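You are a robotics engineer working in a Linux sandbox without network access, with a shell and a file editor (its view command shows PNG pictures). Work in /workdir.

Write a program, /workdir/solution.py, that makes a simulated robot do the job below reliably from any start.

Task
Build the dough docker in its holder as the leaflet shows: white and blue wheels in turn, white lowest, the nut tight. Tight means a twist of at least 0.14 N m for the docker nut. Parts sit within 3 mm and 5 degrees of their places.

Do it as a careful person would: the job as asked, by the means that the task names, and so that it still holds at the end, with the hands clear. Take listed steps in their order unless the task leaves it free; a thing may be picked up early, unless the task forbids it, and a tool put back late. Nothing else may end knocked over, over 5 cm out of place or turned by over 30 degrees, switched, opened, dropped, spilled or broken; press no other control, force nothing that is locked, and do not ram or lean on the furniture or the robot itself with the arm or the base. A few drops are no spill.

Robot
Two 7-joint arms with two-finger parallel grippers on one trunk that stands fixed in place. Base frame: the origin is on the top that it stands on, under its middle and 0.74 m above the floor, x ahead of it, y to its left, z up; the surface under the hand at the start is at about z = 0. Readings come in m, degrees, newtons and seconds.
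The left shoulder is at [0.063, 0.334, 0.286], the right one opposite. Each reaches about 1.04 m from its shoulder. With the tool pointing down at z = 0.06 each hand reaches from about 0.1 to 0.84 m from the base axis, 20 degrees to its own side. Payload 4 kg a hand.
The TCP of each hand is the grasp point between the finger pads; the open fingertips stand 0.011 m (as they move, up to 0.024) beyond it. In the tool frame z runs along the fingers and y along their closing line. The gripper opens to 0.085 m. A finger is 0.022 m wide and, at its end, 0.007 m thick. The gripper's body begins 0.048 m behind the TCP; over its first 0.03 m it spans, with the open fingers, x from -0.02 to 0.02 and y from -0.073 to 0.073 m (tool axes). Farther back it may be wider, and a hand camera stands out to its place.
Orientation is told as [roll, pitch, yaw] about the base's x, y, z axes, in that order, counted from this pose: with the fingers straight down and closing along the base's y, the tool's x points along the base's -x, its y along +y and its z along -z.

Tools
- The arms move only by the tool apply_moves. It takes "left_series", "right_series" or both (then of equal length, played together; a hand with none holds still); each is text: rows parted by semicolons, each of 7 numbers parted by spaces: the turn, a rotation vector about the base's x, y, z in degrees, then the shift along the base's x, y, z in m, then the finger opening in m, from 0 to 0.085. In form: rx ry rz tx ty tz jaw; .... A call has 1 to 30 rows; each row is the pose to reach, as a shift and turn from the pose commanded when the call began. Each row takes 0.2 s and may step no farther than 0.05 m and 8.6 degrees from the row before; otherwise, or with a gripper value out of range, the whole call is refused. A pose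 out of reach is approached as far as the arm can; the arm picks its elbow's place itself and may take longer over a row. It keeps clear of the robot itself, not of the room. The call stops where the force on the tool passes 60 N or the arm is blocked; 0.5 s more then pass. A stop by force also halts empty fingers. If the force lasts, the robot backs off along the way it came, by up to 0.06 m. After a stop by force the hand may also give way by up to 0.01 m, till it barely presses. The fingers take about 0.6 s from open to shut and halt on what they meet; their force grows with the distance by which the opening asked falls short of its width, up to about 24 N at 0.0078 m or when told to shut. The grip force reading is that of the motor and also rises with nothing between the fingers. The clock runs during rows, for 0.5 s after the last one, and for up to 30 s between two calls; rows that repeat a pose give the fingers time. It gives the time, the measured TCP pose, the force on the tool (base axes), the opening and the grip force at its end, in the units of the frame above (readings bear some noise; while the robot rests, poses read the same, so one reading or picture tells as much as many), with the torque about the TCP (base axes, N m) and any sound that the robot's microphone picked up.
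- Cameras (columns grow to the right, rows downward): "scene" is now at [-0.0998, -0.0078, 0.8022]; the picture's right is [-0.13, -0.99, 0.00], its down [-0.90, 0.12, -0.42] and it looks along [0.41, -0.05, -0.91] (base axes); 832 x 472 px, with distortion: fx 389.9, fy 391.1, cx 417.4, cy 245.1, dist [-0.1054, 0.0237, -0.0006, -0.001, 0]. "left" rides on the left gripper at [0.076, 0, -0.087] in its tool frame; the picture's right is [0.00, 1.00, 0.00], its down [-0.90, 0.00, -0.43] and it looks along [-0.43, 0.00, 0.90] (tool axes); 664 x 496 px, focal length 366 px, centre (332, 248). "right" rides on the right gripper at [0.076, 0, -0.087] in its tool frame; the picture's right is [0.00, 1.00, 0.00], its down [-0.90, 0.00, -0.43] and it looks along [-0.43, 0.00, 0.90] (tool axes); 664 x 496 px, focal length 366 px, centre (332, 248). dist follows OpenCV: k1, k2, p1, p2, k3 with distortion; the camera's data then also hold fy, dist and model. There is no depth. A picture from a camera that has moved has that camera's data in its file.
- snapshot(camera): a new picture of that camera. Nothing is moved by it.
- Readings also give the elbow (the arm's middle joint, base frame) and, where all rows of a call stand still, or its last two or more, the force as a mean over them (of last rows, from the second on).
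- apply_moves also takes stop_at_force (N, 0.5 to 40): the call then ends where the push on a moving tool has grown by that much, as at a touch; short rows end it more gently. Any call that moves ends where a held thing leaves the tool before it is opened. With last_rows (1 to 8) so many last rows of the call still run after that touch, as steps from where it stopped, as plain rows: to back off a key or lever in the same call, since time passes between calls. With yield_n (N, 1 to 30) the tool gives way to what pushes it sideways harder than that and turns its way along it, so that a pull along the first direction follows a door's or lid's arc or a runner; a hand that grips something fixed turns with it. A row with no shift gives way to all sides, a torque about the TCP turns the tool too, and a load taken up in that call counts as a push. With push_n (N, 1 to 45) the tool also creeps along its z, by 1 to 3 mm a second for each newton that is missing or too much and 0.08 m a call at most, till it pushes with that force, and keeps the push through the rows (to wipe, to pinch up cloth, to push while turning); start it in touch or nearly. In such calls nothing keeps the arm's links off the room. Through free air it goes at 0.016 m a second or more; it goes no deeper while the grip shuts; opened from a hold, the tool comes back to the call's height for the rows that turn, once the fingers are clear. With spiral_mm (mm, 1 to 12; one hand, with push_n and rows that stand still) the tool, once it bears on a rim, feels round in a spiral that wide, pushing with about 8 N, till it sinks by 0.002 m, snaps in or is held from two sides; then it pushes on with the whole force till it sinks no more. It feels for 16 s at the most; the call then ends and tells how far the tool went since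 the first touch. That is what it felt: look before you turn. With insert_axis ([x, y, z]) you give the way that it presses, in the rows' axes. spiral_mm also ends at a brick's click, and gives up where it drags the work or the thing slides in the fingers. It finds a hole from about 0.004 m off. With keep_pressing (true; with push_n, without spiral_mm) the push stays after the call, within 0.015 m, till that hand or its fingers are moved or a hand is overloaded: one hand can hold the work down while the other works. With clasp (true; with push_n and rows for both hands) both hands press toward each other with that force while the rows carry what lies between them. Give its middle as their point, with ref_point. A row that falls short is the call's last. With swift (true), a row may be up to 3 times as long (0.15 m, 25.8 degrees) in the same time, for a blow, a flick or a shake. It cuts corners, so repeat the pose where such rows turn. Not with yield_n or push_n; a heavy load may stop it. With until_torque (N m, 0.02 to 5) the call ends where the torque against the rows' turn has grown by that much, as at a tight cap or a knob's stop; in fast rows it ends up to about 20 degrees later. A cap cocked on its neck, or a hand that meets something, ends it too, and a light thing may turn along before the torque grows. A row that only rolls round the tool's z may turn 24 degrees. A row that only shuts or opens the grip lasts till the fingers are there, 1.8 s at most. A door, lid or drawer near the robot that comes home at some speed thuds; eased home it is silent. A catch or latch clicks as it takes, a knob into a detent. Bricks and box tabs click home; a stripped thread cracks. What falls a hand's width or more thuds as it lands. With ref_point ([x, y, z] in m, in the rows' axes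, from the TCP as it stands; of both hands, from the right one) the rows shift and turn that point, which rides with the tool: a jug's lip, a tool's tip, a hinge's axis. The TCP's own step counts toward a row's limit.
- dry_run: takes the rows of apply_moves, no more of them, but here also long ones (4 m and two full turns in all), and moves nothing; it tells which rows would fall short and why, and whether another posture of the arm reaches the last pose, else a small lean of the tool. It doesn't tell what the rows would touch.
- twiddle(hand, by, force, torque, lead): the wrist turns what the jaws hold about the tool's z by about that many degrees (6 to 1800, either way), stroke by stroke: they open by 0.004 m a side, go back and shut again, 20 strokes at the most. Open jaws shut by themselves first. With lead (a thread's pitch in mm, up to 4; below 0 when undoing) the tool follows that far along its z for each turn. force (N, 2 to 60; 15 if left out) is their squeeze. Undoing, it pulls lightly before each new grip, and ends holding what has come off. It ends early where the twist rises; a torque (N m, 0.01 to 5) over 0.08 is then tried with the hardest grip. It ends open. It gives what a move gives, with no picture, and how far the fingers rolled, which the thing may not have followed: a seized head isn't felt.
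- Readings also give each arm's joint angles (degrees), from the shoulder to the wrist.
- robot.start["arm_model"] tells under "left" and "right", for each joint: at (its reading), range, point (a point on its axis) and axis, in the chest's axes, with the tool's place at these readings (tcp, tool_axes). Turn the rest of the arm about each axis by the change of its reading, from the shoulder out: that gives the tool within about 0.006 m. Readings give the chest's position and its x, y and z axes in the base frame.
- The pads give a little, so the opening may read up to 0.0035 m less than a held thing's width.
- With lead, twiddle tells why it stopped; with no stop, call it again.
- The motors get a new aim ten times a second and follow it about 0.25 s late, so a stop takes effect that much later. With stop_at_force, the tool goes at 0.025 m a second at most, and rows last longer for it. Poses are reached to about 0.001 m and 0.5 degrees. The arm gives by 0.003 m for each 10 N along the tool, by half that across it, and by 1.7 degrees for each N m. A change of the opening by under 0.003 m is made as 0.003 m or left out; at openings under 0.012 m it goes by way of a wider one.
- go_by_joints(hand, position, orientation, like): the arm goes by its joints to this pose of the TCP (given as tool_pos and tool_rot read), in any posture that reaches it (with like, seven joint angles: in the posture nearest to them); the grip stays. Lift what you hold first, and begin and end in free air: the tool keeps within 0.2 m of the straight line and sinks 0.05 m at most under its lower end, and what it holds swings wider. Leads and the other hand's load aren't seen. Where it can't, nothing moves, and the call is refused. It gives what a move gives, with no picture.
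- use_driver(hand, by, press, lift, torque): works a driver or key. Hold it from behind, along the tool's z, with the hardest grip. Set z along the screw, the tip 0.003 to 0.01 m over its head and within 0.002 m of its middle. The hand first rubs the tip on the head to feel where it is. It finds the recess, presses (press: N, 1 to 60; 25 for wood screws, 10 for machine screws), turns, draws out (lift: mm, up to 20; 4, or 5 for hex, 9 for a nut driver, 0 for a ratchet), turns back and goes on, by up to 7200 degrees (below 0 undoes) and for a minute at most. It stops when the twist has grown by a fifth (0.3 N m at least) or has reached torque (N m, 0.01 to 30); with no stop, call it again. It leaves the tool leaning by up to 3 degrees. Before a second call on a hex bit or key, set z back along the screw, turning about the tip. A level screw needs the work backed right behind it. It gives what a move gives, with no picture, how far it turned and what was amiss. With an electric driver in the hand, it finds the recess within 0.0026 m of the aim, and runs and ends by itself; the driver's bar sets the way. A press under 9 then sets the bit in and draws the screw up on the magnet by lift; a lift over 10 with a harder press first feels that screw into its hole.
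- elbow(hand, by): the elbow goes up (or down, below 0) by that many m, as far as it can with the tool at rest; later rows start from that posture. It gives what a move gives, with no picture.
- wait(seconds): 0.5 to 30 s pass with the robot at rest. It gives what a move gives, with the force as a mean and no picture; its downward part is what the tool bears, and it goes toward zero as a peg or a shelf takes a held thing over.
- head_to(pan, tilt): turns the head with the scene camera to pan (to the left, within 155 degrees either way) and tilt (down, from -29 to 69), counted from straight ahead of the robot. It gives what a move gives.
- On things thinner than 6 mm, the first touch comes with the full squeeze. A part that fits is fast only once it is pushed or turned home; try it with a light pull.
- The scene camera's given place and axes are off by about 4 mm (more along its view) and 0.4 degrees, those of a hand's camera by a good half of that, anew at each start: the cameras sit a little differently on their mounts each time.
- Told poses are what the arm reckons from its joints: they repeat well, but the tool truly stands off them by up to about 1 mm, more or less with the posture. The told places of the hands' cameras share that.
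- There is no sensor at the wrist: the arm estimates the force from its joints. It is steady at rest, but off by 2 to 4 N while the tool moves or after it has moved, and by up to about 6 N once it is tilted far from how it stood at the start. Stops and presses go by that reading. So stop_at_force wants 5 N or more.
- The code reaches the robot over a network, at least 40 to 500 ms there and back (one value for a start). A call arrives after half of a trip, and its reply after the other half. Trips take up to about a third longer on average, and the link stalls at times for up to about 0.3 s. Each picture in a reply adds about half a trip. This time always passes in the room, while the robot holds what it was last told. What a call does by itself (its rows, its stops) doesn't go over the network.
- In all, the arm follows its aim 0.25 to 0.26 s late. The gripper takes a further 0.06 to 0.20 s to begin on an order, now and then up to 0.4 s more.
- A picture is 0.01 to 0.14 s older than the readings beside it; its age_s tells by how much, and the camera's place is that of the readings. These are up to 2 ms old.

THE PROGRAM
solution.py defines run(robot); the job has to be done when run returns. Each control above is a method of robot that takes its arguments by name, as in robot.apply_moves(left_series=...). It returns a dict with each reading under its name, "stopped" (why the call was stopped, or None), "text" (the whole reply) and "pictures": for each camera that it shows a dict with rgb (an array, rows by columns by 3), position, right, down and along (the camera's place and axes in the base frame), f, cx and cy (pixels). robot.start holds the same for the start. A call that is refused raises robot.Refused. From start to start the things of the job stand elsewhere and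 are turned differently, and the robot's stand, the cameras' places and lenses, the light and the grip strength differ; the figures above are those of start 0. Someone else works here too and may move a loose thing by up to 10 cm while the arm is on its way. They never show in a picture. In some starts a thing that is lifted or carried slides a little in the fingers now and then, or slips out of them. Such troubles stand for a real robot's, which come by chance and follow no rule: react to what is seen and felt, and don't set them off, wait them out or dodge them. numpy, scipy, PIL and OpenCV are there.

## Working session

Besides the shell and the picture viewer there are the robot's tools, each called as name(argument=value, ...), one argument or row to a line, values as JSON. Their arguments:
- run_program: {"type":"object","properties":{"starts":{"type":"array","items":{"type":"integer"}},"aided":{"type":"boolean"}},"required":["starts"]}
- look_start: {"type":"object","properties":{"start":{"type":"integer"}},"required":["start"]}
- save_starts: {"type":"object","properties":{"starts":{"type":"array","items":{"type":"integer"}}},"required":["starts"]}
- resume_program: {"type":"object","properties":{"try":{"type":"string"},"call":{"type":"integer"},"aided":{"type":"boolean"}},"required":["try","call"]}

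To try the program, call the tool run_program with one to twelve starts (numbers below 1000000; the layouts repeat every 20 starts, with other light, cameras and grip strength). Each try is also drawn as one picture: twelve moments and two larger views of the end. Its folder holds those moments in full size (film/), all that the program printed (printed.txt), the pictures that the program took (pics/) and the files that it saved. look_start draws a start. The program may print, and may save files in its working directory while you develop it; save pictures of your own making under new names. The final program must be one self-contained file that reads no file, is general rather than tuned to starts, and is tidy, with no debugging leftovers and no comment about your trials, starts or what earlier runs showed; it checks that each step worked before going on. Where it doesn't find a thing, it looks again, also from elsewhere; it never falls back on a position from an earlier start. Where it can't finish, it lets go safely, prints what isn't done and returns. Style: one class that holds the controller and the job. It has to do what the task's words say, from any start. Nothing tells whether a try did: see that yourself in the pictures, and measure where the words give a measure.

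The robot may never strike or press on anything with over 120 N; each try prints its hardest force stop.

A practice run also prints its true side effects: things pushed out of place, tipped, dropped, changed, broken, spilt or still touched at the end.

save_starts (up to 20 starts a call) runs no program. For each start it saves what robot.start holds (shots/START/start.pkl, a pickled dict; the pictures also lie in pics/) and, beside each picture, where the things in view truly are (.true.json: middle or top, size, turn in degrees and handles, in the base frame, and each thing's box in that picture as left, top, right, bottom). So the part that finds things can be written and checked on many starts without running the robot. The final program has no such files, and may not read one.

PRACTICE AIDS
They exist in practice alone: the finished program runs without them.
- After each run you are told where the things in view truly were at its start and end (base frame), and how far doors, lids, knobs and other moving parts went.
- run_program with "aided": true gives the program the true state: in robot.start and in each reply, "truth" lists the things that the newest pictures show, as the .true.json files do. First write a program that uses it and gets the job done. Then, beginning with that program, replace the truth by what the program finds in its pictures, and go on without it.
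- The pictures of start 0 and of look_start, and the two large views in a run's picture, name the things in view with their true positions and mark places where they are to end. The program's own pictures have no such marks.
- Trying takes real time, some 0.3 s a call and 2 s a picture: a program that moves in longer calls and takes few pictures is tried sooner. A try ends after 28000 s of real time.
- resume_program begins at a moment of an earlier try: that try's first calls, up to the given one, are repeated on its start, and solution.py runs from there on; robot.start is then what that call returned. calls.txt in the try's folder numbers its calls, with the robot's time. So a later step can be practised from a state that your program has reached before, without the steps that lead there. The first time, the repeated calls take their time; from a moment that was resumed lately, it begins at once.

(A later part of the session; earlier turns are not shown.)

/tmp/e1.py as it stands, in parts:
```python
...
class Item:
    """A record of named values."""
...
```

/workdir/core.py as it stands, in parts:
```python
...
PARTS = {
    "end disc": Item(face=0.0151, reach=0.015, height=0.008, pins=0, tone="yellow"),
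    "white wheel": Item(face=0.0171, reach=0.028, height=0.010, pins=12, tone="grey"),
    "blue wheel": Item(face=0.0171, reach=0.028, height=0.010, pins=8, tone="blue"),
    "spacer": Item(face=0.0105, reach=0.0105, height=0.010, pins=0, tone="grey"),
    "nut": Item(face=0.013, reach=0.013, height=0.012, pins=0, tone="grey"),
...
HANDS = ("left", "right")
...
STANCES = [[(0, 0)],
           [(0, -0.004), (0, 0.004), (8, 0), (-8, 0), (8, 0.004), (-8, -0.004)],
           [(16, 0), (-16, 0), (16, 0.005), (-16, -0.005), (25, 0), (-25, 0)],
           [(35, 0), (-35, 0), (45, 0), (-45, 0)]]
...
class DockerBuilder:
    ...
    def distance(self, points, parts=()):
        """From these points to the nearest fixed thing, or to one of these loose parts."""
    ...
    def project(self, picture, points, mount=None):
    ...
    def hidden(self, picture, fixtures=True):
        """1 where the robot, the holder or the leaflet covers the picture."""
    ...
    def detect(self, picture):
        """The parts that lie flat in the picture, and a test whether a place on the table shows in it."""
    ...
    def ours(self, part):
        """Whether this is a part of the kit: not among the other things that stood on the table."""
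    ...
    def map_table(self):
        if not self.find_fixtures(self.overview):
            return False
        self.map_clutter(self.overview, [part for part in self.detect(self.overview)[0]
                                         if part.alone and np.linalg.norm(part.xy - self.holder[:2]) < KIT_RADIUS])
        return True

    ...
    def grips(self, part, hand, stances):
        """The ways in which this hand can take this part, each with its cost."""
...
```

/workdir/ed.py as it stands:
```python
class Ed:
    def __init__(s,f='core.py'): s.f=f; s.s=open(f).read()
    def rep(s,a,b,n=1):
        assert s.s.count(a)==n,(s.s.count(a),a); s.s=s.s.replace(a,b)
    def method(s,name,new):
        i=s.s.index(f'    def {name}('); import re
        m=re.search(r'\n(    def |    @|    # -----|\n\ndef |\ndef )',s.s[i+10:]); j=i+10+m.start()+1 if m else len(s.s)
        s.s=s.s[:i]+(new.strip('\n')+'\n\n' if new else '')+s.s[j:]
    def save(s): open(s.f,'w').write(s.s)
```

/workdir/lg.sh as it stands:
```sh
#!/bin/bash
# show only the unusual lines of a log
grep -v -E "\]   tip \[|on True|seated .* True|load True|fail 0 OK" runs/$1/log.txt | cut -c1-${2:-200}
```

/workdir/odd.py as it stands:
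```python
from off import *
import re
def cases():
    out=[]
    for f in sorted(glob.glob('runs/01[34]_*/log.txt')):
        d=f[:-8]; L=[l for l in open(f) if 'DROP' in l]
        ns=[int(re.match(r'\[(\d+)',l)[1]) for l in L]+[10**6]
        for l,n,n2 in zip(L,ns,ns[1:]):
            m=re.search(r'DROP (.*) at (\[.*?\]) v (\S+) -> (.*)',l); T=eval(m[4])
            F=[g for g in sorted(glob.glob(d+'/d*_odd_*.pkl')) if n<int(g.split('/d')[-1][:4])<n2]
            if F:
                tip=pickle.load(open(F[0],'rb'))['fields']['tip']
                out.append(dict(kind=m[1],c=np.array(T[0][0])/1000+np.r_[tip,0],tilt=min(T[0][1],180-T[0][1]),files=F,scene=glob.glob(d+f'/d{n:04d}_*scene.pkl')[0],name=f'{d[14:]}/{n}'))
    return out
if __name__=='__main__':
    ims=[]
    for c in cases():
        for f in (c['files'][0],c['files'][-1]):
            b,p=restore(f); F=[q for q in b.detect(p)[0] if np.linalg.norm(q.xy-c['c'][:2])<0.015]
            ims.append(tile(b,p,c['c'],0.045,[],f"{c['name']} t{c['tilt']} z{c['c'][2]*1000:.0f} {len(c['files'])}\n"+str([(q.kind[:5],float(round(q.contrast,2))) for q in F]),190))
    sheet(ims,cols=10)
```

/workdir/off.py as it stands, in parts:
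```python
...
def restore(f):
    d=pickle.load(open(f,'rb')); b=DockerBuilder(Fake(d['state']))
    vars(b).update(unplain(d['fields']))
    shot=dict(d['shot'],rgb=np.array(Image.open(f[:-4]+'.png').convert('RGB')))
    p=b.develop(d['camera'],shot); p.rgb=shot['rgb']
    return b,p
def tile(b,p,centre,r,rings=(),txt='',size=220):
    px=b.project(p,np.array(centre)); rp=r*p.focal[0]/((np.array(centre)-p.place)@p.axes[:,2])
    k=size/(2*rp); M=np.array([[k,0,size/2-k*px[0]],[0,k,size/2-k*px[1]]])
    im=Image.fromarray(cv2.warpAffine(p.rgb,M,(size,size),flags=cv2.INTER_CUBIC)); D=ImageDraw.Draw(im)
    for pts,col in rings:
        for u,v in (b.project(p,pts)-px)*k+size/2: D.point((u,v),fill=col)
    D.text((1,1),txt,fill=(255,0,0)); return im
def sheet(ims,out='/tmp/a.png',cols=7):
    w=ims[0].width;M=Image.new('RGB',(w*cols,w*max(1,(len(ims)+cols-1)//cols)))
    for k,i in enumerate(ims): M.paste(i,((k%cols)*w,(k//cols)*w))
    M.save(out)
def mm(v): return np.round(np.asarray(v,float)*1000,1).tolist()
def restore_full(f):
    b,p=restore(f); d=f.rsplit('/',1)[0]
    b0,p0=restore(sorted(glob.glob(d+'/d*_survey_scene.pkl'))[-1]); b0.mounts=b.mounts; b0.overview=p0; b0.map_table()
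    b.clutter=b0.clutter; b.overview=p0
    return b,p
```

```bash
cd /workdir; for s in 27 39; do echo == $s; ./lg.sh 015_start$s 230 | tail -32; done; echo == 41; ./lg.sh 015_start41 200 | grep -v "tw real" | tail -22
```

```text
== 27
[4 10] survey [344.8, -78.6] [ 0.4644 -0.1974  2.325 ] {'end disc': 2, 'white wheel': 3, 'blue wheel': 3, 'spacer': 4, 'nut': 1}
[19 46] calibrated right {'right': ([1.2, 2.1, -2.8], [-0.1, 0.26, -0.21]), 'scene': ([1.5, 1.3, -4.2], [0.08, 0.14, -0.12])} holder [343.6, -82.2] {'end disc': 2, 'white wheel': 3, 'blue wheel': 3, 'spacer': 4, 'nut': 1}
[111 190] take right white wheel [50.9, 137.3] moved [2.5, -1.4] yaw -157 tilt 0 room 40 fail 0 no 0.0687
[144 237]   tip None
[144 237] calibrated left {'right': ([1.2, 2.1, -2.8], [-0.1, 0.26, -0.21]), 'scene': ([1.5, 1.3, -4.2], [0.08, 0.14, -0.12]), 'left': ([-1.8, -1.5, -4.6], [-0.19, 0.16, -0.24])} holder [343.6, -82.2] {'end disc': 1, 'white wheel'
[182 296] take left spacer [253.2, -342.8] moved [1.9, -2.0] yaw 130 tilt 8 room 33 fail 0 no 0.0327
[217 342] SEARCH spacer
[219 345]   truth [{'centre': [0.295, -0.093, 0.005], 'size': [0.021, 0.02, 0.01], 'yaw': 149.0, 'tilt': 0, 'foot_top_z': [0.0, 0.01]}]
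[274 420] search -> False
== 39
[4 10] survey [341.2, 23.0] [0.4566 0.002  1.125 ] {'end disc': 2, 'white wheel': 3, 'blue wheel': 3, 'spacer': 5, 'nut': 1}
[19 40] calibrated left {'left': ([2.3, 3.0, 0.1], [0.12, -0.12, 0.38]), 'scene': ([0.0, 0.8, 1.2], [0.33, 0.43, 0.22])} holder [343.8, 16.8] {'end disc': 2, 'white wheel': 3, 'blue wheel': 3, 'spacer': 5, 'nut': 1}
[42 88]    apply_moves STOP row 5 (left hand): force changed by as much as was asked; the commanded pose now lies on the row's line, as fa [0.3892, 0.1499, 0.026] [0.0, -1.3, 2.4] []
[44 89] take left white wheel [389.6, 150.9] moved [-0.4, -0.6] yaw -143 tilt 0 room 39 fail 1 no 0.0683
[118 220] take left white wheel [389.2, 150.3] moved [0.0, 0.0] yaw 156 tilt 0 room 34 fail 2 no 0.0675
[204 351] calibrated right {'left': ([2.3, 3.0, 0.1], [0.12, -0.12, 0.38]), 'scene': ([0.0, 0.8, 1.2], [0.33, 0.43, 0.22]), 'right': ([-0.5, -0.8, 0.1], [-0.04, -0.05, 0.0])} holder [343.8, 16.8] {'end disc': 1, 'white wheel': 1, 
[264 456] take left end disc [140.9, -286.6] moved [-9.2, -2.2] yaw -157 tilt -16 room 15 fail 0 no 0.0421
[266 459] take left end disc [131.6, -288.8] moved [0.0, 0.0] yaw -147 tilt -25 room 21 fail 1 no 0.0421
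[266 459] SEARCH end disc
[269 466]   truth [{'centre': [0.132, -0.288, 0.004], 'size': [0.03, 0.029, 0.008], 'yaw': 2.0, 'tilt': 0, 'foot_top_z': [0.0, 0.008]}]
[269 466] search -> True
[272 473] take left end disc [129.7, -290.4] moved [0.0, 0.0] yaw -161 tilt -25 room 15 fail 2 no 0.0421
[272 473] SEARCH end disc
[275 480]   truth [{'centre': [0.132, -0.288, 0.004], 'size': [0.03, 0.029, 0.008], 'yaw': 2.0, 'tilt': 0, 'foot_top_z': [0.0, 0.008]}]
[275 480] search -> True
[278 487] take left end disc [129.7, -290.4] moved [0.0, 0.0] yaw -137 tilt -25 room 13 fail 3 no 0.0421
[278 487] SEARCH end disc
[281 493]   truth [{'centre': [0.132, -0.288, 0.004], 'size': [0.03, 0.029, 0.008], 'yaw': 2.0, 'tilt': 0, 'foot_top_z': [0.0, 0.008]}]
[336 571] search -> False
== 41
[32 80]    apply_moves STOP row 9 (left hand): force changed by as much as was asked; the commanded pose now lies on the row's line, as fa [0.3955, 0.018, 0.1987] [0.9, -1.5, 3.4] []
[36 86]    apply_moves STOP row 5 (left hand): force changed by as much as was asked; the commanded pose now lies on the row's line, as fa [0.3955, 0.0174, 0.1988] [1.0, -0.1, 3.4] []
[37 122]    twiddle   [0.3945, 0.0186, 0.1965] [1.1, -1.2, 2.0] ['fingers rolled: 600.0', 'strokes: 4']
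[43 138] on tip? True
[47 204]    twiddle STOP it has come off its thread and is still held [0.3948, 0.0167, 0.2053] [1.2, -2.0, -0.6] ['fingers rolled: -710.0', 'strokes: 5']
[49 206] SET DOWN left
[52 216]    apply_moves STOP row 11 (left hand): force changed by as much as was asked; the commanded pose now lies on the row's line, as f [0.3205, -0.2607, 0.0264] [2.0, 0.3, 3.0] []
[54 220] OFF
[68 248]    apply_moves STOP row 9 (left hand): force changed by as much as was asked; the commanded pose now lies on the row's line, as fa [0.3951, 0.0178, 0.1988] [2.6, 0.6, 2.8] []
[72 252] on tip? True
[75 259]    apply_moves STOP row 5 (left hand): force changed by as much as was asked; the commanded pose now lies on the row's line, as fa [0.3954, 0.0176, 0.1985] [3.0, -1.3, 1.5] []
[77 281]    twiddle   [0.3952, 0.0182, 0.1975] [1.9, 0.6, -0.4] ['fingers rolled: 300.0', 'strokes: 3']
[80 305]    twiddle   [0.396, 0.0177, 0.197] [-0.1, -0.8, 0.0] ['fingers rolled: 300.0', 'strokes: 3']
[83 338]    twiddle   [0.3964, 0.0172, 0.1957] [1.3, -0.9, 0.9] ['fingers rolled: 300.0', 'strokes: 3']
[86 371]    twiddle   [0.3951, 0.0176, 0.1946] [1.0, 0.0, 0.0] ['fingers rolled: 300.0', 'strokes: 3']
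[89 394]    twiddle   [0.3956, 0.0176, 0.1925] [0.6, 0.3, 0.5] ['fingers rolled: 300.0', 'strokes: 3']
[92 427]    twiddle   [0.3953, 0.0174, 0.1934] [2.4, -1.4, 1.7] ['fingers rolled: 300.0', 'strokes: 3']
[95 460]    twiddle   [0.3952, 0.0175, 0.1908] [1.8, -1.2, 1.6] ['fingers rolled: 300.0', 'strokes: 3']
[98 476]    twiddle STOP the twist at the wrist rose to the torque asked for [0.3954, 0.0172, 0.1915] [1.3, -1.3, 1.1] ['fingers rolled: 42.0', 'strokes: 2']
[101 490]    twiddle STOP the twist at the wrist rose to the torque asked for [0.3953, 0.0177, 0.1914] [2.6, 0.7, 0.3] ['fingers rolled: 2.0', 'strokes: 2']
[117 510] TWIST 0.22000000000000003
[119 512] (np.float64(0.22000000000000003), 2144.0)
```

```bash
cd /workdir && ls runs/015_start27/d02[12]*png runs/015_start27/d000*png runs/015_start39/d02[67]*png | head -40 | tr '\n' ' '; python - <<'EOF'
from off import *
ims=[]
def show(f,c,r=0.06):
    b,p=restore(f); F=[q for q in b.detect(p)[0] if np.linalg.norm(q.xy-c[:2])<0.02]
    px=b.project(p,np.array(c))
    if (px<0).any() or (px>p.size[::-1]).any(): return
    h=b.hidden(p)
    t=tile(b,p,c,r,[],f.split('/')[-1][:-4]+'\n'+str([(q.kind[:6],float(round(q.contrast,2)),bool(q.alone)) for q in F]),230)
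    p.rgb=(p.rgb*(1-0.5*h[...,None])).astype(np.uint8)
    ims.append(t); ims.append(tile(b,p,c,r,[],'',230))
for f in sorted(glob.glob('runs/015_start27/d*_survey*.pkl')+glob.glob('runs/015_start27/d*search*.pkl'))[:9]: show(f,[0.295,-0.093,0.005])
for f in sorted(glob.glob('runs/015_start39/d02[67]*take_up*.pkl')): show(f,[0.132,-0.288,0.004])
sheet(ims,cols=8)
EOF
```

```text
runs/015_start27/d0004_survey_scene.png runs/015_start27/d0007_calibrate_right.png runs/015_start27/d0009_calibrate_right.png runs/015_start27/d0210_onto_tip_left.png runs/015_start27/d0217_on_axle_left.png runs/015_start27/d0219_search_scene.png runs/015_start27/d0222_search_right.png runs/015_start27/d0224_search_right.png runs/015_start27/d0226_search_right.png runs/015_start27/d0228_search_right.png runs/015_start39/d0260_on_axle_right.png runs/015_start39/d0264_take_up_left.png runs/015_start39/d0266_take_up_left.png runs/015_start39/d0269_search_scene.png runs/015_start39/d0272_take_up_left.png runs/015_start39/d0275_search_scene.png runs/015_start39/d0278_take_up_left.png 
```

View /tmp/a.png

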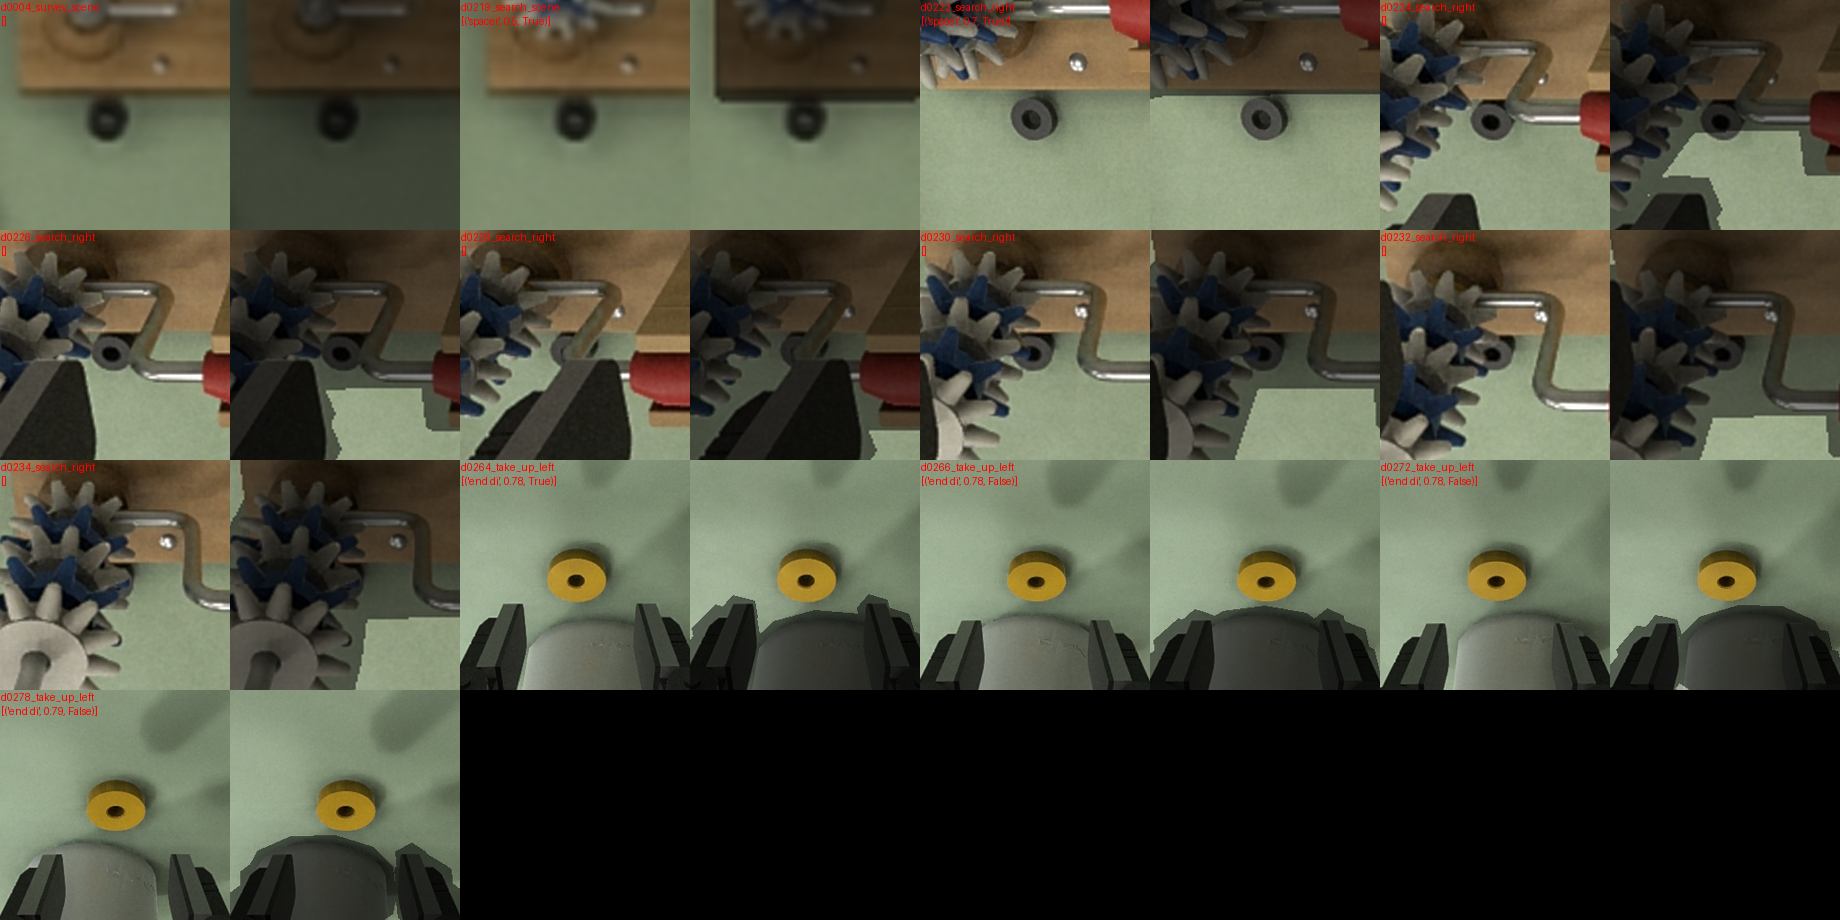

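```bash
cd /workdir && cat > /tmp/q.py <<'EOF'
from off import *
c=np.array([0.295,-0.093])
b,p=restore_full('runs/015_start27/d0224_search_right.pkl')
print([(q.kind,mm(q.xy),q.range) for q in b.parts], b.placed, mm(b.holder[:2]),b.holder[2], b.mishaps)
q=Item(xy=c,alone=True,kind='spacer',top=0.01,angle=0,range=0.3)
print('ours',b.ours(q))
for h in HANDS:
    for st in STANCES: print(h,st[0],[(g.tilt,round(g.room*1000,1),g.failed) for g in b.grips(q,h,st)][:6])
for n in (0,2,4,8):
    b.placed=n; print(n,[[len(b.grips(q,h,st)) for st in STANCES] for h in HANDS])
for f in sorted(glob.glob('runs/015_start27/d00*pkl'))[:14]:
    b,p=restore(f)
    if b.holder is None: b.overview=p; b.map_table()
    found,shows=b.detect(p)
    print(f[-28:],[(q.kind,mm(q.xy),round(q.contrast,2),q.alone) for q in found if np.linalg.norm(q.xy-c)<0.02],shows(c),[mm(q.xy) for q in b.parts if np.linalg.norm(q.xy-c)<0.02])
EOF
PYTHONPATH=. python /tmp/q.py
```

```text
Traceback (most recent call last):
  File "/tmp/q.py", line 1, in <module>
    from off import *
  File "/workdir/off.py", line 2, in <module>
    import core
  File "/workdir/core.py", line 7, in <module>
    import cv2
ModuleNotFoundError: No module named 'cv2'
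```

```bash
cd /workdir && cp /tmp/q.py q.py && python q.py
```

```text
[('blue wheel', [469.1, 75.4], np.float64(0.4036223615077197)), ('end disc', [168.1, -355.9], np.float64(0.20784099371727408)), ('nut', [259.0, -252.9], np.float64(0.17062848811196082)), ('spacer', [293.4, -92.5], np.float64(0.33978669262894484))] 10 [343.6, -82.2] 0.6750000000000002 []
ours True
left (0, 0) []
left (0, -0.004) []
left (16, 0) []
left (35, 0) []
right (0, 0) []
right (0, -0.004) []
right (16, 0) []
right (35, 0) []
0 [[0, 2, 1, 0], [0, 1, 1, 0]]
2 [[0, 2, 1, 0], [0, 1, 1, 0]]
4 [[0, 2, 1, 0], [0, 1, 1, 0]]
8 [[0, 0, 1, 0], [0, 0, 1, 0]]
art27/d0004_survey_scene.pkl [('spacer', [292.4, -88.6], 0.5, np.True_)] False []
27/d0007_calibrate_right.pkl [('spacer', [297.6, -93.1], np.float64(0.66), np.True_)] False [[292.4, -88.6]]
27/d0009_calibrate_right.pkl [('spacer', [296.0, -93.6], np.float64(0.53), np.True_)] False [[292.4, -88.6]]
27/d0012_calibrate_right.pkl [('spacer', [296.1, -89.6], np.float64(0.58), np.True_)] False [[292.4, -88.6]]
27/d0014_calibrate_right.pkl [('spacer', [295.7, -90.9], np.float64(0.62), np.True_)] False [[292.4, -88.6]]
27/d0017_calibrate_right.pkl [('spacer', [291.7, -89.5], np.float64(0.44), np.True_)] False [[292.4, -88.6]]
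27/d0019_calibrate_right.pkl [] False [[292.4, -88.6]]
rt27/d0022_take_up_right.pkl [] False [[293.2, -92.8]]
rt27/d0025_take_up_right.pkl [] False [[293.2, -92.8]]
t27/d0030_onto_tip_right.pkl [('spacer', [293.6, -92.6], np.float64(0.48), np.True_)] False [[293.2, -92.8]]
rt27/d0037_on_axle_right.pkl [] False [[293.2, -92.8]]
rt27/d0040_take_up_right.pkl [] False [[293.2, -92.8]]
rt27/d0043_take_up_right.pkl [] False [[293.2, -92.8]]
t27/d0047_onto_tip_right.pkl [('spacer', [293.5, -92.7], np.float64(0.5), np.True_)] False [[293.2, -92.8]]
```

```bash
cd /workdir && cat > t27.py <<'EOF'
from off import *
import sys
from multiprocessing import Pool
f=sys.argv[1] if len(sys.argv)>1 else 'runs/015_start27/d0224_search_right.pkl'
b,p=restore_full(f); b.parts=[]; b.placed=12; b.mishaps=[]
def one(a):
    kind,x,y=a; xy=b.holder[:2]+(x,y); S=PARTS[kind]
    if b.distance(np.r_[xy,0.005][None])[0]<S.reach+0.0005-0.003*bool(S.pins): return '#'
    q=Item(xy=xy,alone=True,kind=kind,top=S.height,angle=7,range=0.3)
    for k,st in enumerate(STANCES):
        G=[g for h in HANDS for g in b.grips(q,h,st)]
        if G: return str(k) if min(g.failed for g in G)==0 else 'abcdefg'[k]
    return '.'
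xs=np.r_[np.arange(0.106,0.04,-0.012),0.02,0,-0.02,np.arange(-0.046,-0.11,-0.012)]; ys=np.r_[0.09,0.075,0.06,0.045,np.arange(0.03,-0.2,-0.025),-0.19,-0.205,-0.22]
with Pool(4) as P:
    R={k:np.array(P.map(one,[(k,x,y) for x in xs for y in ys])).reshape(len(xs),-1) for k in ('spacer','nut','end disc','white wheel','blue wheel')}
print('      '+'   '.join(k.ljust(len(ys)) for k in R))
for i,x in enumerate(xs): print(f'{x*1000:5.0f}','   '.join(''.join(R[k][i]) for k in R))
EOF
nproc; time python t27.py
```

```text
2
      spacer              nut                 end disc            white wheel         blue wheel       
  106 #####.10111110000   #######0111111110   #########11111110   #################   #################
   94 00000000000000000   00000100000000000   00000100000000000   ########111100000   ########111110000
   82 00000000000000000   00000000000000000   00000000000000000   00000000000000000   00000000000000000
   70 00000110000000000   00000110001000000   00000110001000000   00000.20011110000   00001.20111110000
   58 00012..1111111100   00012..1111111100   00012..1111111100   0001#########1110   0001#########1110
   46 00022.#######1110   0002#########1110   0002#########1110   000##########2#21   000##########2#21
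   20 002.#########2321   002##########2321   002##########2321   002############22   002############22
    0 002.#########2321   002##########2321   002##########2321   012############22   012############22
  -20 002.#########2321   002##########2321   002##########2321   002############22   012############22
  -46 0012##.....111111   0012#########1111   0012#########1111   000##########2#11   001##########2#21
  -58 00012221011110100   00012221011110100   00012221111110100   0001#########1100   0001#########0100
  -70 00001110000000000   00001110000000000   00001110000000000   00000210011100000   00001210011100000
  -82 00000000000000000   00000000000000000   00000000000000000   00000000000000000   00000000000000000
  -94 00000000000000000   00000000000000000   00000000000000000   00000000000000000   00000000000000000
 -106 00000000000000000   00000000000000000   00000000000000000   00000000000000000   00000000000000000
real	0m32.408s
user	1m1.262s
sys	0m0.187s
```

```bash
cd /workdir && cat > e.py <<'EOF'
from ed import Ed
e=Ed()
e.rep('''           [(16, 0), (-16, 0), (16, 0.005), (-16, -0.005), (25, 0), (-25, 0)],
           [(35, 0), (-35, 0), (45, 0), (-45, 0)]]''','''           [(16, 0), (-16, 0), (16, 0.005), (-16, -0.005), (25, 0), (-25, 0)],
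           [(35, 0), (-35, 0), (45, 0), (-45, 0)],
           [(side * tilt, side * offset) for side in (1, -1)
            for tilt, offset in ((0, 0.007), (8, 0.007), (16, 0.0075), (21, 0.0075), (25, 0.005), (30, 0.006))]]''')
e.rep('''                steady = abs(tilt) <= (0 if shape.pins == 8 else 10)
''','''                steady = abs(tilt) <= (0 if shape.pins == 8 else 10) and abs(offset) <= (0 if shape.pins else 0.004)
''')
e.rep('''                if not (shape.pins and offset):
                    ways.append(Item(yaw=yaw, tilt=tilt, offset=offset, steady=steady,
                                     cost=12 * off_pins + abs(tilt) + 2000 * abs(offset) + 25 * (not steady)))
''','''                ways.append(Item(yaw=yaw, tilt=tilt, offset=offset, steady=steady,
                                 cost=12 * off_pins + abs(tilt) + 2000 * abs(offset) + 25 * (not steady)))
''')
e.save()
EOF
python e.py; time python t27.py; python t27.py $(ls runs/015_start30/d*on_axle*pkl | tail -1)
```

```text
      spacer              nut                 end disc            white wheel         blue wheel       
  106 #####.10111110000   #######0111111110   #########11111110   #################   #################
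   94 00000000000000000   00000100000000000   00000100000000000   ########111100000   ########111110000
   82 00000000000000000   00000000000000000   00000000000000000   00000000000000000   00000000000000000
   70 00000110000000000   00000110001000000   00000110001000000   00000110011110000   00001110111110000
   58 000124.1111111100   00012..1111111100   00012..1111111100   0001#########1110   0001#########1110
   46 00022.#######1110   0002#########1110   0002#########1110   000##########2#11   000##########2#11
   20 0024#########2321   002##########2321   002##########2321   002############21   002############21
    0 0024#########2321   002##########2321   002##########2321   012############22   012############22
  -20 0024#########2321   002##########2321   002##########2321   002############21   012############21
  -46 0012##44444111111   0012#########1111   0012#########1111   000##########1#11   001##########1#11
  -58 00012221011110100   00012221011110100   00012221111110100   0001#########1100   0001#########0100
  -70 00001110000000000   00001110000000000   00001110000000000   00000110011100000   00001110011100000
  -82 00000000000000000   00000000000000000   00000000000000000   00000000000000000   00000000000000000
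  -94 00000000000000000   00000000000000000   00000000000000000   00000000000000000   00000000000000000
 -106 00000000000000000   00000000000000000   00000000000000000   00000000000000000   00000000000000000
      spacer              nut                 end disc            white wheel         blue wheel       
  106 00000110011110011   00000110011110011   00000110011110010   #################   #################
   94 00000000000000000   00000000000000000   00000000000000000   00000000000000000   00000111111110000
   82 00000000000000000   00000000000000000   00000000000000000   00000000000000000   00000000000000000
   70 00000110000000000   00000110000000000   00000110000000000   00000110011100000   00001110011110000
   58 00012221111110100   00012221111111100   00012441111111100   0001#########1100   0001#########1100
   46 0002##.4444411110   0002#########1110   0002#########1110   000##########1#10   000##########1#10
   20 0024#########2321   002##########2321   002##########2221   002############21   002############21
    0 0124#########2321   012##########2321   012##########2321   012############22   012############22
  -20 0024#########2421   002##########2421   002##########2421   002############21   012############21
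  -46 001224#######1110   0012#########1110   0012#########1110   000##########1#10   001##########1#10
  -58 00012221111110100   00012221111110100   00012221111111100   0001#########1100   0001#########1110
  -70 00001110000000000   00001110000000000   00001110000000000   00000110011110000   00001110011100000
  -82 00000000000000000   00000000000000000   00000000000000000   00000000000000000   00000000000000000
  -94 00000000000000000   00000000000000000   00000000000000000   00000000000000000   00000000000000000
 -106 00000000000000000   00000000000000000   00000000000000000   00000000000000000   00000000000000000
real	0m33.113s
user	1m2.693s
sys	0m0.215s
```

```bash
cd /workdir && sed -n '/^\[3[6-9] /,/^\[5[0-2] /p' runs/015_start39/log.txt | cut -c1-260; grep "white wheel" runs/015_start39/log.txt | grep take | cut -c1-200; for s in 20 24 25 28 30 32 34 35 37; do echo == $s; ./lg.sh 015_start$s 190 | grep -v -E "twiddle  |tw real|calibrated|survey|0\.19[0-9]*\] |twiddle STOP"; done
```

```text
[37 80] seated 0 end disc True 
[42 88]    apply_moves STOP row 5 (left hand): force changed by as much as was asked; the commanded pose now lies on the row's line, as fa [0.3892, 0.1499, 0.026] [0.0, -1.3, 2.4] []
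[44 89] take left white wheel [389.6, 150.9] moved [-0.4, -0.6] yaw -143 tilt 0 room 39 fail 1 no 0.0683
[53 109] take left white wheel [258.8, -119.9] moved [1.3, 0.7] yaw 26 tilt 0 room 11 fail 0 OK 0.055
[56 118]   load True [0.0, 0.0, 16.1] -> [-0.3, 1.0, 16.0] 0 0.055
[56 118]   tip [344.3, 16.9]
[58 122]   on True
[63 128] seated 1 white wheel True 
[71 139] take left spacer [235.1, 35.7] moved [-0.8, -0.3] yaw -170 tilt 0 room 15 fail 0 OK 0.0203
[73 141]   load True [-0.2, -0.0, 20.9] -> [0.3, 0.7, 20.6] 0 0.0203
[73 141]   tip [344.2, 16.9]
[75 144]   on True
[80 151] seated 2 spacer True 
[88 163] take left blue wheel [247.6, 145.0] moved [-0.2, -0.4] yaw -159 tilt 0 room 35 fail 0 OK 0.0526
[90 164]   load True [-0.5, 0.0, 16.2] -> [-0.3, 1.1, 16.2] 0 0.0526
[90 164]   tip [344.2, 16.6]
[92 168]   on True
[97 175] seated 3 blue wheel True 
[105 194] take left spacer [281.0, 57.7] moved [0.3, 0.4] yaw -0 tilt 0 room 14 fail 0 OK 0.0207
[108 204]   load True [-0.2, 0.0, 19.9] -> [0.0, 1.0, 20.3] 0 0.0207
[108 204]   tip [344.3, 16.9]
[110 208]   on True
[115 214] seated 4 spacer True 
[118 220] take left white wheel [389.2, 150.3] moved [0.0, 0.0] yaw 156 tilt 0 room 34 fail 2 no 0.0675
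[125 230] take left white wheel [402.2, 100.8] moved [0.1, -0.3] yaw -177 tilt 0 room 16 fail 0 OK 0.055
[127 231]   load True [0.2, -0.0, 15.5] -> [0.0, 0.8, 16.2] 0 0.055
[127 231]   tip [344.2, 16.8]
[129 235]   on True
[134 241] seated 5 white wheel True 
[142 252] take left spacer [134.2, -163.3] moved [1.2, 0.5] yaw 130 tilt 0 room 16 fail 0 OK 0.0203
[145 255]   load True [-0.4, 0.0, 20.9] -> [-1.6, 1.0, 21.5] 0 0.0203
[145 255]   tip [344.0, 16.6]
[147 259]   on True
[152 266] seated 6 spacer True 
[160 278] take left blue wheel [440.1, 289.7] moved [0.3, -0.1] yaw -133 tilt 0 room 28 fail 0 OK 0.053
[163 282]   load True [0.3, -0.0, 15.7] -> [0.6, 1.0, 16.4] 0 0.053
[163 282]   tip [344.3, 16.6]
[165 285]   on True
[170 292] seated 7 blue wheel True 
[178 304] take left spacer [89.3, -152.1] moved [1.4, 0.7] yaw 120 tilt 0 room 25 fail 0 OK 0.0207
[181 307]   load True [0.3, 0.0, 20.4] -> [-0.9, 1.1, 20.8] 0 0.0207
[181 307]   tip [344.2, 16.7]
[183 310]   on True
[188 316] seated 8 spacer True 
[204 351]   tip [344.8, 18.8]
[204 351]   tip [345.7, 18.6]
[204 351]   tip [345.1, 18.2]
[204 351]   tip [345.4, 18.6]
[204 351]   tip [345.6, 17.6]
[204 351]   tip [345.1, 18.3]
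[204 351] calibrated right {'left': ([2.3, 3.0, 0.1], [0.12, -0.12, 0.38]), 'scene': ([0.0, 0.8, 1.2], [0.33, 0.43, 0.22]), 'right': ([-0.5, -0.8, 0.1], [-0.04, -0.05, 0.0])} holder [343.8, 16.8] {'end disc': 1, 'white wheel': 1, 'blue wheel': 1, 'spacer': 1, 
[212 374] take right white wheel [123.9, 212.0] moved [0.0, -1.5] yaw 162 tilt 0 room 17 fail 0 OK 0.055
[215 378]   load True [-0.1, -0.0, 15.5] -> [0.4, -0.3, 15.1] 0 0.055
[215 378]   tip [345.1, 18.4]
[217 382]   on True
[222 387] seated 9 white wheel True 
[231 403] take left spacer [267.2, -240.2] moved [-0.0, 0.5] yaw -168 tilt 0 room 21 fail 0 OK 0.0207
[234 407]   load True [-0.3, 0.0, 20.7] -> [-0.6, 0.9, 21.3] 0 0.0207
[234 407]   tip [344.3, 16.8]
[236 411]   on True
[241 416] seated 10 spacer True 
[250 433] take right blue wheel [301.1, 276.7] moved [-0.2, -1.6] yaw -119 tilt 0 room 54 fail 0 OK 0.0526
[253 438]   load True [-0.2, 0.0, 15.8] -> [-0.3, -0.2, 16.2] 0 0.0526
[253 438]   tip [345.4, 18.5]
[255 442]   on True
[260 446] seated 11 blue wheel True 
[264 456] take left end disc [140.9, -286.6] moved [-9.2, -2.2] yaw -157 tilt -16 room 15 fail 0 no 0.0421
[266 459] take left end disc [131.6, -288.8] moved [0.0, 0.0] yaw -147 tilt -25 room 21 fail 1 no 0.0421
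[266 459] SEARCH end disc
[269 466]   truth [{'centre': [0.132, -0.288, 0.004], 'size': [0.03, 0.029, 0.008], 'yaw': 2.0, 'tilt': 0, 'foot_top_z': [0.0, 0.008]}]
[269 466] search -> True
[272 473] take left end disc [129.7, -290.4] moved [0.0, 0.0] yaw -161 tilt -25 room 15 fail 2 no 0.0421
[272 473] SEARCH end disc
[275 480]   truth [{'centre': [0.132, -0.288, 0.004], 'size': [0.03, 0.029, 0.008], 'yaw': 2.0, 'tilt': 0, 'foot_top_z': [0.0, 0.008]}]
[275 480] search -> True
[278 487] take left end disc [129.7, -290.4] moved [0.0, 0.0] yaw -137 tilt -25 room 13 fail 3 no 0.0421
[278 487] SEARCH end disc
[281 493]   truth [{'centre': [0.132, -0.288, 0.004], 'size': [0.03, 0.029, 0.008], 'yaw': 2.0, 'tilt': 0, 'foot_top_z': [0.0, 0.008]}]
[336 571] search -> False
[44 89] take left white wheel [389.6, 150.9] moved [-0.4, -0.6] yaw -143 tilt 0 room 39 fail 1 no 0.0683
[53 109] take left white wheel [258.8, -119.9] moved [1.3, 0.7] yaw 26 tilt 0 room 11 fail 0 OK 0.055
[118 220] take left white wheel [389.2, 150.3] moved [0.0, 0.0] yaw 156 tilt 0 room 34 fail 2 no 0.0675
[125 230] take left white wheel [402.2, 100.8] moved [0.1, -0.3] yaw -177 tilt 0 room 16 fail 0 OK 0.055
[212 374] take right white wheel [123.9, 212.0] moved [0.0, -1.5] yaw 162 tilt 0 room 17 fail 0 OK 0.055
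== 20
[320 796] TWIST 0.2
== 24
[317 694] TWIST 0.26
== 25
[83 135]   tip None
[181 289] take right spacer [210.0, 156.8] moved [2.3, -1.2] yaw -140 tilt 0 room 54 fail 0 no 0.0336
[200 313] take right white wheel [208.5, 277.5] moved [2.8, -0.3] yaw -172 tilt 0 room 37 fail 0 no 0.068
[221 341] take left spacer [258.1, 423.2] moved [-2.8, -1.0] yaw -151 tilt -8 room 55 fail 0 no 0.0328
[241 368] take left blue wheel [467.5, 402.9] moved [-3.3, -1.1] yaw -142 tilt 0 room 49 fail 0 no 0.068
[284 430] SET DOWN left
[287 438]    apply_moves STOP row 11 (left hand): force changed by as much as was asked; the commanded pose now lies on the row's line, as f [0.2536, 0.1352, 0.028] [1.4, 2.1, 2.3] []
[342 703] TWIST 0.2
== 28
[26 80] take right end disc [302.4, 144.0] moved [0.3, -0.3] yaw -130 tilt 0 room 43 fail 1 no 0.0421
[28 83] take right end disc [302.7, 143.7] moved [0.0, 0.0] yaw -170 tilt 0 room 49 fail 2 no 0.0421
[149 312]   tip None
[268 542]    go_by_joints STOP stopped (left hand): the held thing left the tool; the commanded pose is now the measured one [0.2761, -0.0738, 0.2358] [-0.9, 0.6, 0.1] ['heard: thud']
[270 545]   on False
[275 551] seated 12 end disc False [('end d', 0.042), ('white', 0.09), ('wheel', 0.061), ('blue ', 0.071), ('wheel', 0.14), ('white', 0.051), ('wheel', 0.081), ('blue ', 0.15), ('wheel', 0.1
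[275 551] SEARCH end disc
[277 555]   truth [{'centre': [0.276, -0.074, 0.004], 'size': [0.03, 0.029, 0.008], 'yaw': -77.0, 'tilt': 0, 'foot_top_z': [0.0, 0.008]}]
[277 555] search -> True
[350 882] TWIST 0.29000000000000004
== 30
[182 303] take right white wheel [193.5, -108.8] moved [0.0, 0.0] yaw 162 tilt 0 room 41 fail 1 no 0.0685
[184 305] take right white wheel [204.5, -83.4] moved [0.0, 0.0] yaw -169 tilt 0 room 49 fail 1 no 0.0685
[243 402]    go_by_joints STOP stopped (left hand): the held thing left the tool; the commanded pose is now the measured one [0.4182, 0.1058, 0.2351] [-0.6, -2.0, 0.6] ['heard: thud']
[245 405]   on False
[250 410] seated 11 blue wheel False [('end d', 0.042), ('white', 0.051), ('wheel', 0.1), ('blue ', 0.071), ('wheel', 0.12), ('white', 0.09), ('wheel', 0.081), ('blue ', 0.11), ('wheel', 0.1
[250 410] SEARCH blue wheel
[252 413]   truth [{'centre': [0.332, 0.369, 0.005], 'size': [0.056, 0.056, 0.01], 'yaw': -136.0, 'tilt': 0, 'foot_top_z': [0.0, 0.01]}]
[252 413] search -> True
[300 479]    apply_moves STOP row 9 (left hand): force changed by as much as was asked; the commanded pose now lies on the row's line, as fa [0.3964, 0.0181, 0.2021] [-0.2, -3.4, 1.9] []
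[338 719] TWIST 0.22
== 32
[323 806] TWIST 0.25
== 34
[239 474] SET DOWN left
[241 480]    apply_moves STOP row 8 (left hand): the held thing left the tool; the commanded pose is now the measured one [0.332, 0.2841, 0.0443] [0.3, -1.2, 1.0] []
[246 492] SEARCH blue wheel
[248 494]   truth [{'centre': [0.324, 0.293, 0.005], 'size': [0.056, 0.056, 0.01], 'yaw': 24.0, 'tilt': 0, 'foot_top_z': [0.0, 0.01]}]
[248 494] search -> True
[251 502] take left blue wheel [324.7, 295.1] moved [-0.5, -2.0] yaw -133 tilt 0 room 58 fail 0 no 0.068
[345 868] TWIST 0.22999999999999998
== 35
[73 172] take right spacer [416.4, 99.1] moved [0.5, 2.1] yaw 160 tilt 0 room 9 fail 0 no 0.0328
[127 254] take right white wheel [160.1, 298.1] moved [0.0, 0.0] yaw 171 tilt -8 room 12 fail 1 no 0.0685
[129 256] take right white wheel [193.0, 255.6] moved [0.0, 0.0] yaw 176 tilt 0 room 32 fail 1 no 0.0685
[208 380] SET DOWN left
[216 397] take left white wheel [320.0, 280.0] moved [0.0, -0.4] yaw -165 tilt 0 room 14 fail 0 no 0.068
[253 454] take left blue wheel [83.0, 427.8] moved [-0.8, -2.3] yaw -154 tilt -35 room 13 fail 0 no 0.0685
[260 464] SET DOWN left
[285 506] take left end disc [354.5, -137.7] moved [-0.6, -1.9] yaw -170 tilt 0 room 36 fail 0 no 0.0416
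[355 799] TWIST 0.27
== 37
[111 191] take left white wheel [228.1, 129.8] moved [0.0, 0.0] yaw -165 tilt 0 room 58 fail 1 no 0.068
[239 415] take right blue wheel [82.9, 210.6] moved [2.0, -1.1] yaw 136 tilt -8 room 30 fail 0 no 0.0685
[349 756] TWIST 0.16999999999999998
[367 786] TWIST 0.2
```

```bash
cd /workdir && cat > q.py <<'EOF'
from odd import *
ims=[]
for c in cases():
    print(c['name'],c['kind'],c['tilt'],mm(c['c']),len(c['files']),end=' | ')
    if c['kind'] in('spacer','nut') or c['name'] in('17/430','17/478','17/529'):
        for f in (c['files'][0],c['files'][-1]):
            b,p=restore(f)
            ims.append(tile(b,p,c['c'],0.035,[],f"{c['name']} {c['kind']} t{c['tilt']}",150))
            p.rgb=np.repeat((255*p.tones[PARTS[c['kind']].tone]).astype(np.uint8)[...,None],3,2)
            ims.append(tile(b,p,c['c'],0.035,[],"",150))
sheet(ims,cols=12)
EOF
python q.py
```

```text
10/138 blue wheel 0 [76.0, -49.0, 5.0] 4 | 17/139 spacer 90 [343.0, -54.0, 10.0] 4 | 10/279 nut 90 [309.0, -21.0, 13.0] 5 | 10/480 spacer 0 [371.0, -18.0, 19.0] 2 | 10/513 blue wheel 17 [488.0, 73.0, 9.0] 5 | 10/545 spacer 90 [462.0, 108.0, 10.0] 5 | 12/120 spacer 90 [468.0, 27.0, 10.0] 5 | 12/164 white wheel 10 [296.0, -34.0, 8.0] 5 | 12/268 end disc 16 [192.0, 104.0, 8.0] 5 | 12/335 blue wheel 4 [314.0, 5.0, 6.0] 5 | 12/717 white wheel 12 [285.0, -51.0, 8.0] 5 | 12/750 white wheel 15 [329.0, 0.0, 9.0] 4 | 17/211 end disc 90 [453.0, 33.0, 14.0] 2 | 17/231 blue wheel 33 [453.0, -9.0, 16.0] 2 | 17/293 blue wheel 28 [439.0, -56.0, 15.0] 2 | 17/430 white wheel 29 [438.0, -118.0, 15.0] 2 | 17/478 spacer 0 [396.0, -47.0, 19.0] 2 | 17/529 spacer 32 [439.0, 10.0, 18.0] 2 | 5/269 spacer 0 [417.0, 64.0, 19.0] 2 | 5/335 end disc 90 [418.0, 52.0, 28.0] 2 | 5/437 nut 0 [425.0, 74.0, 20.0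] 2 | 5/637 blue wheel 90 [561.0, 479.0, 27.0] 5 | 8/270 nut 90 [285.0, -15.0, 13.0] 3 | 8/437 white wheel 42 [282.0, -36.0, 20.0] 2 | 8/461 end disc 40 [279.0, -53.0, 18.0] 4 | 8/564 blue wheel 26 [299.0, -19.0, 27.0] 2 | 
```

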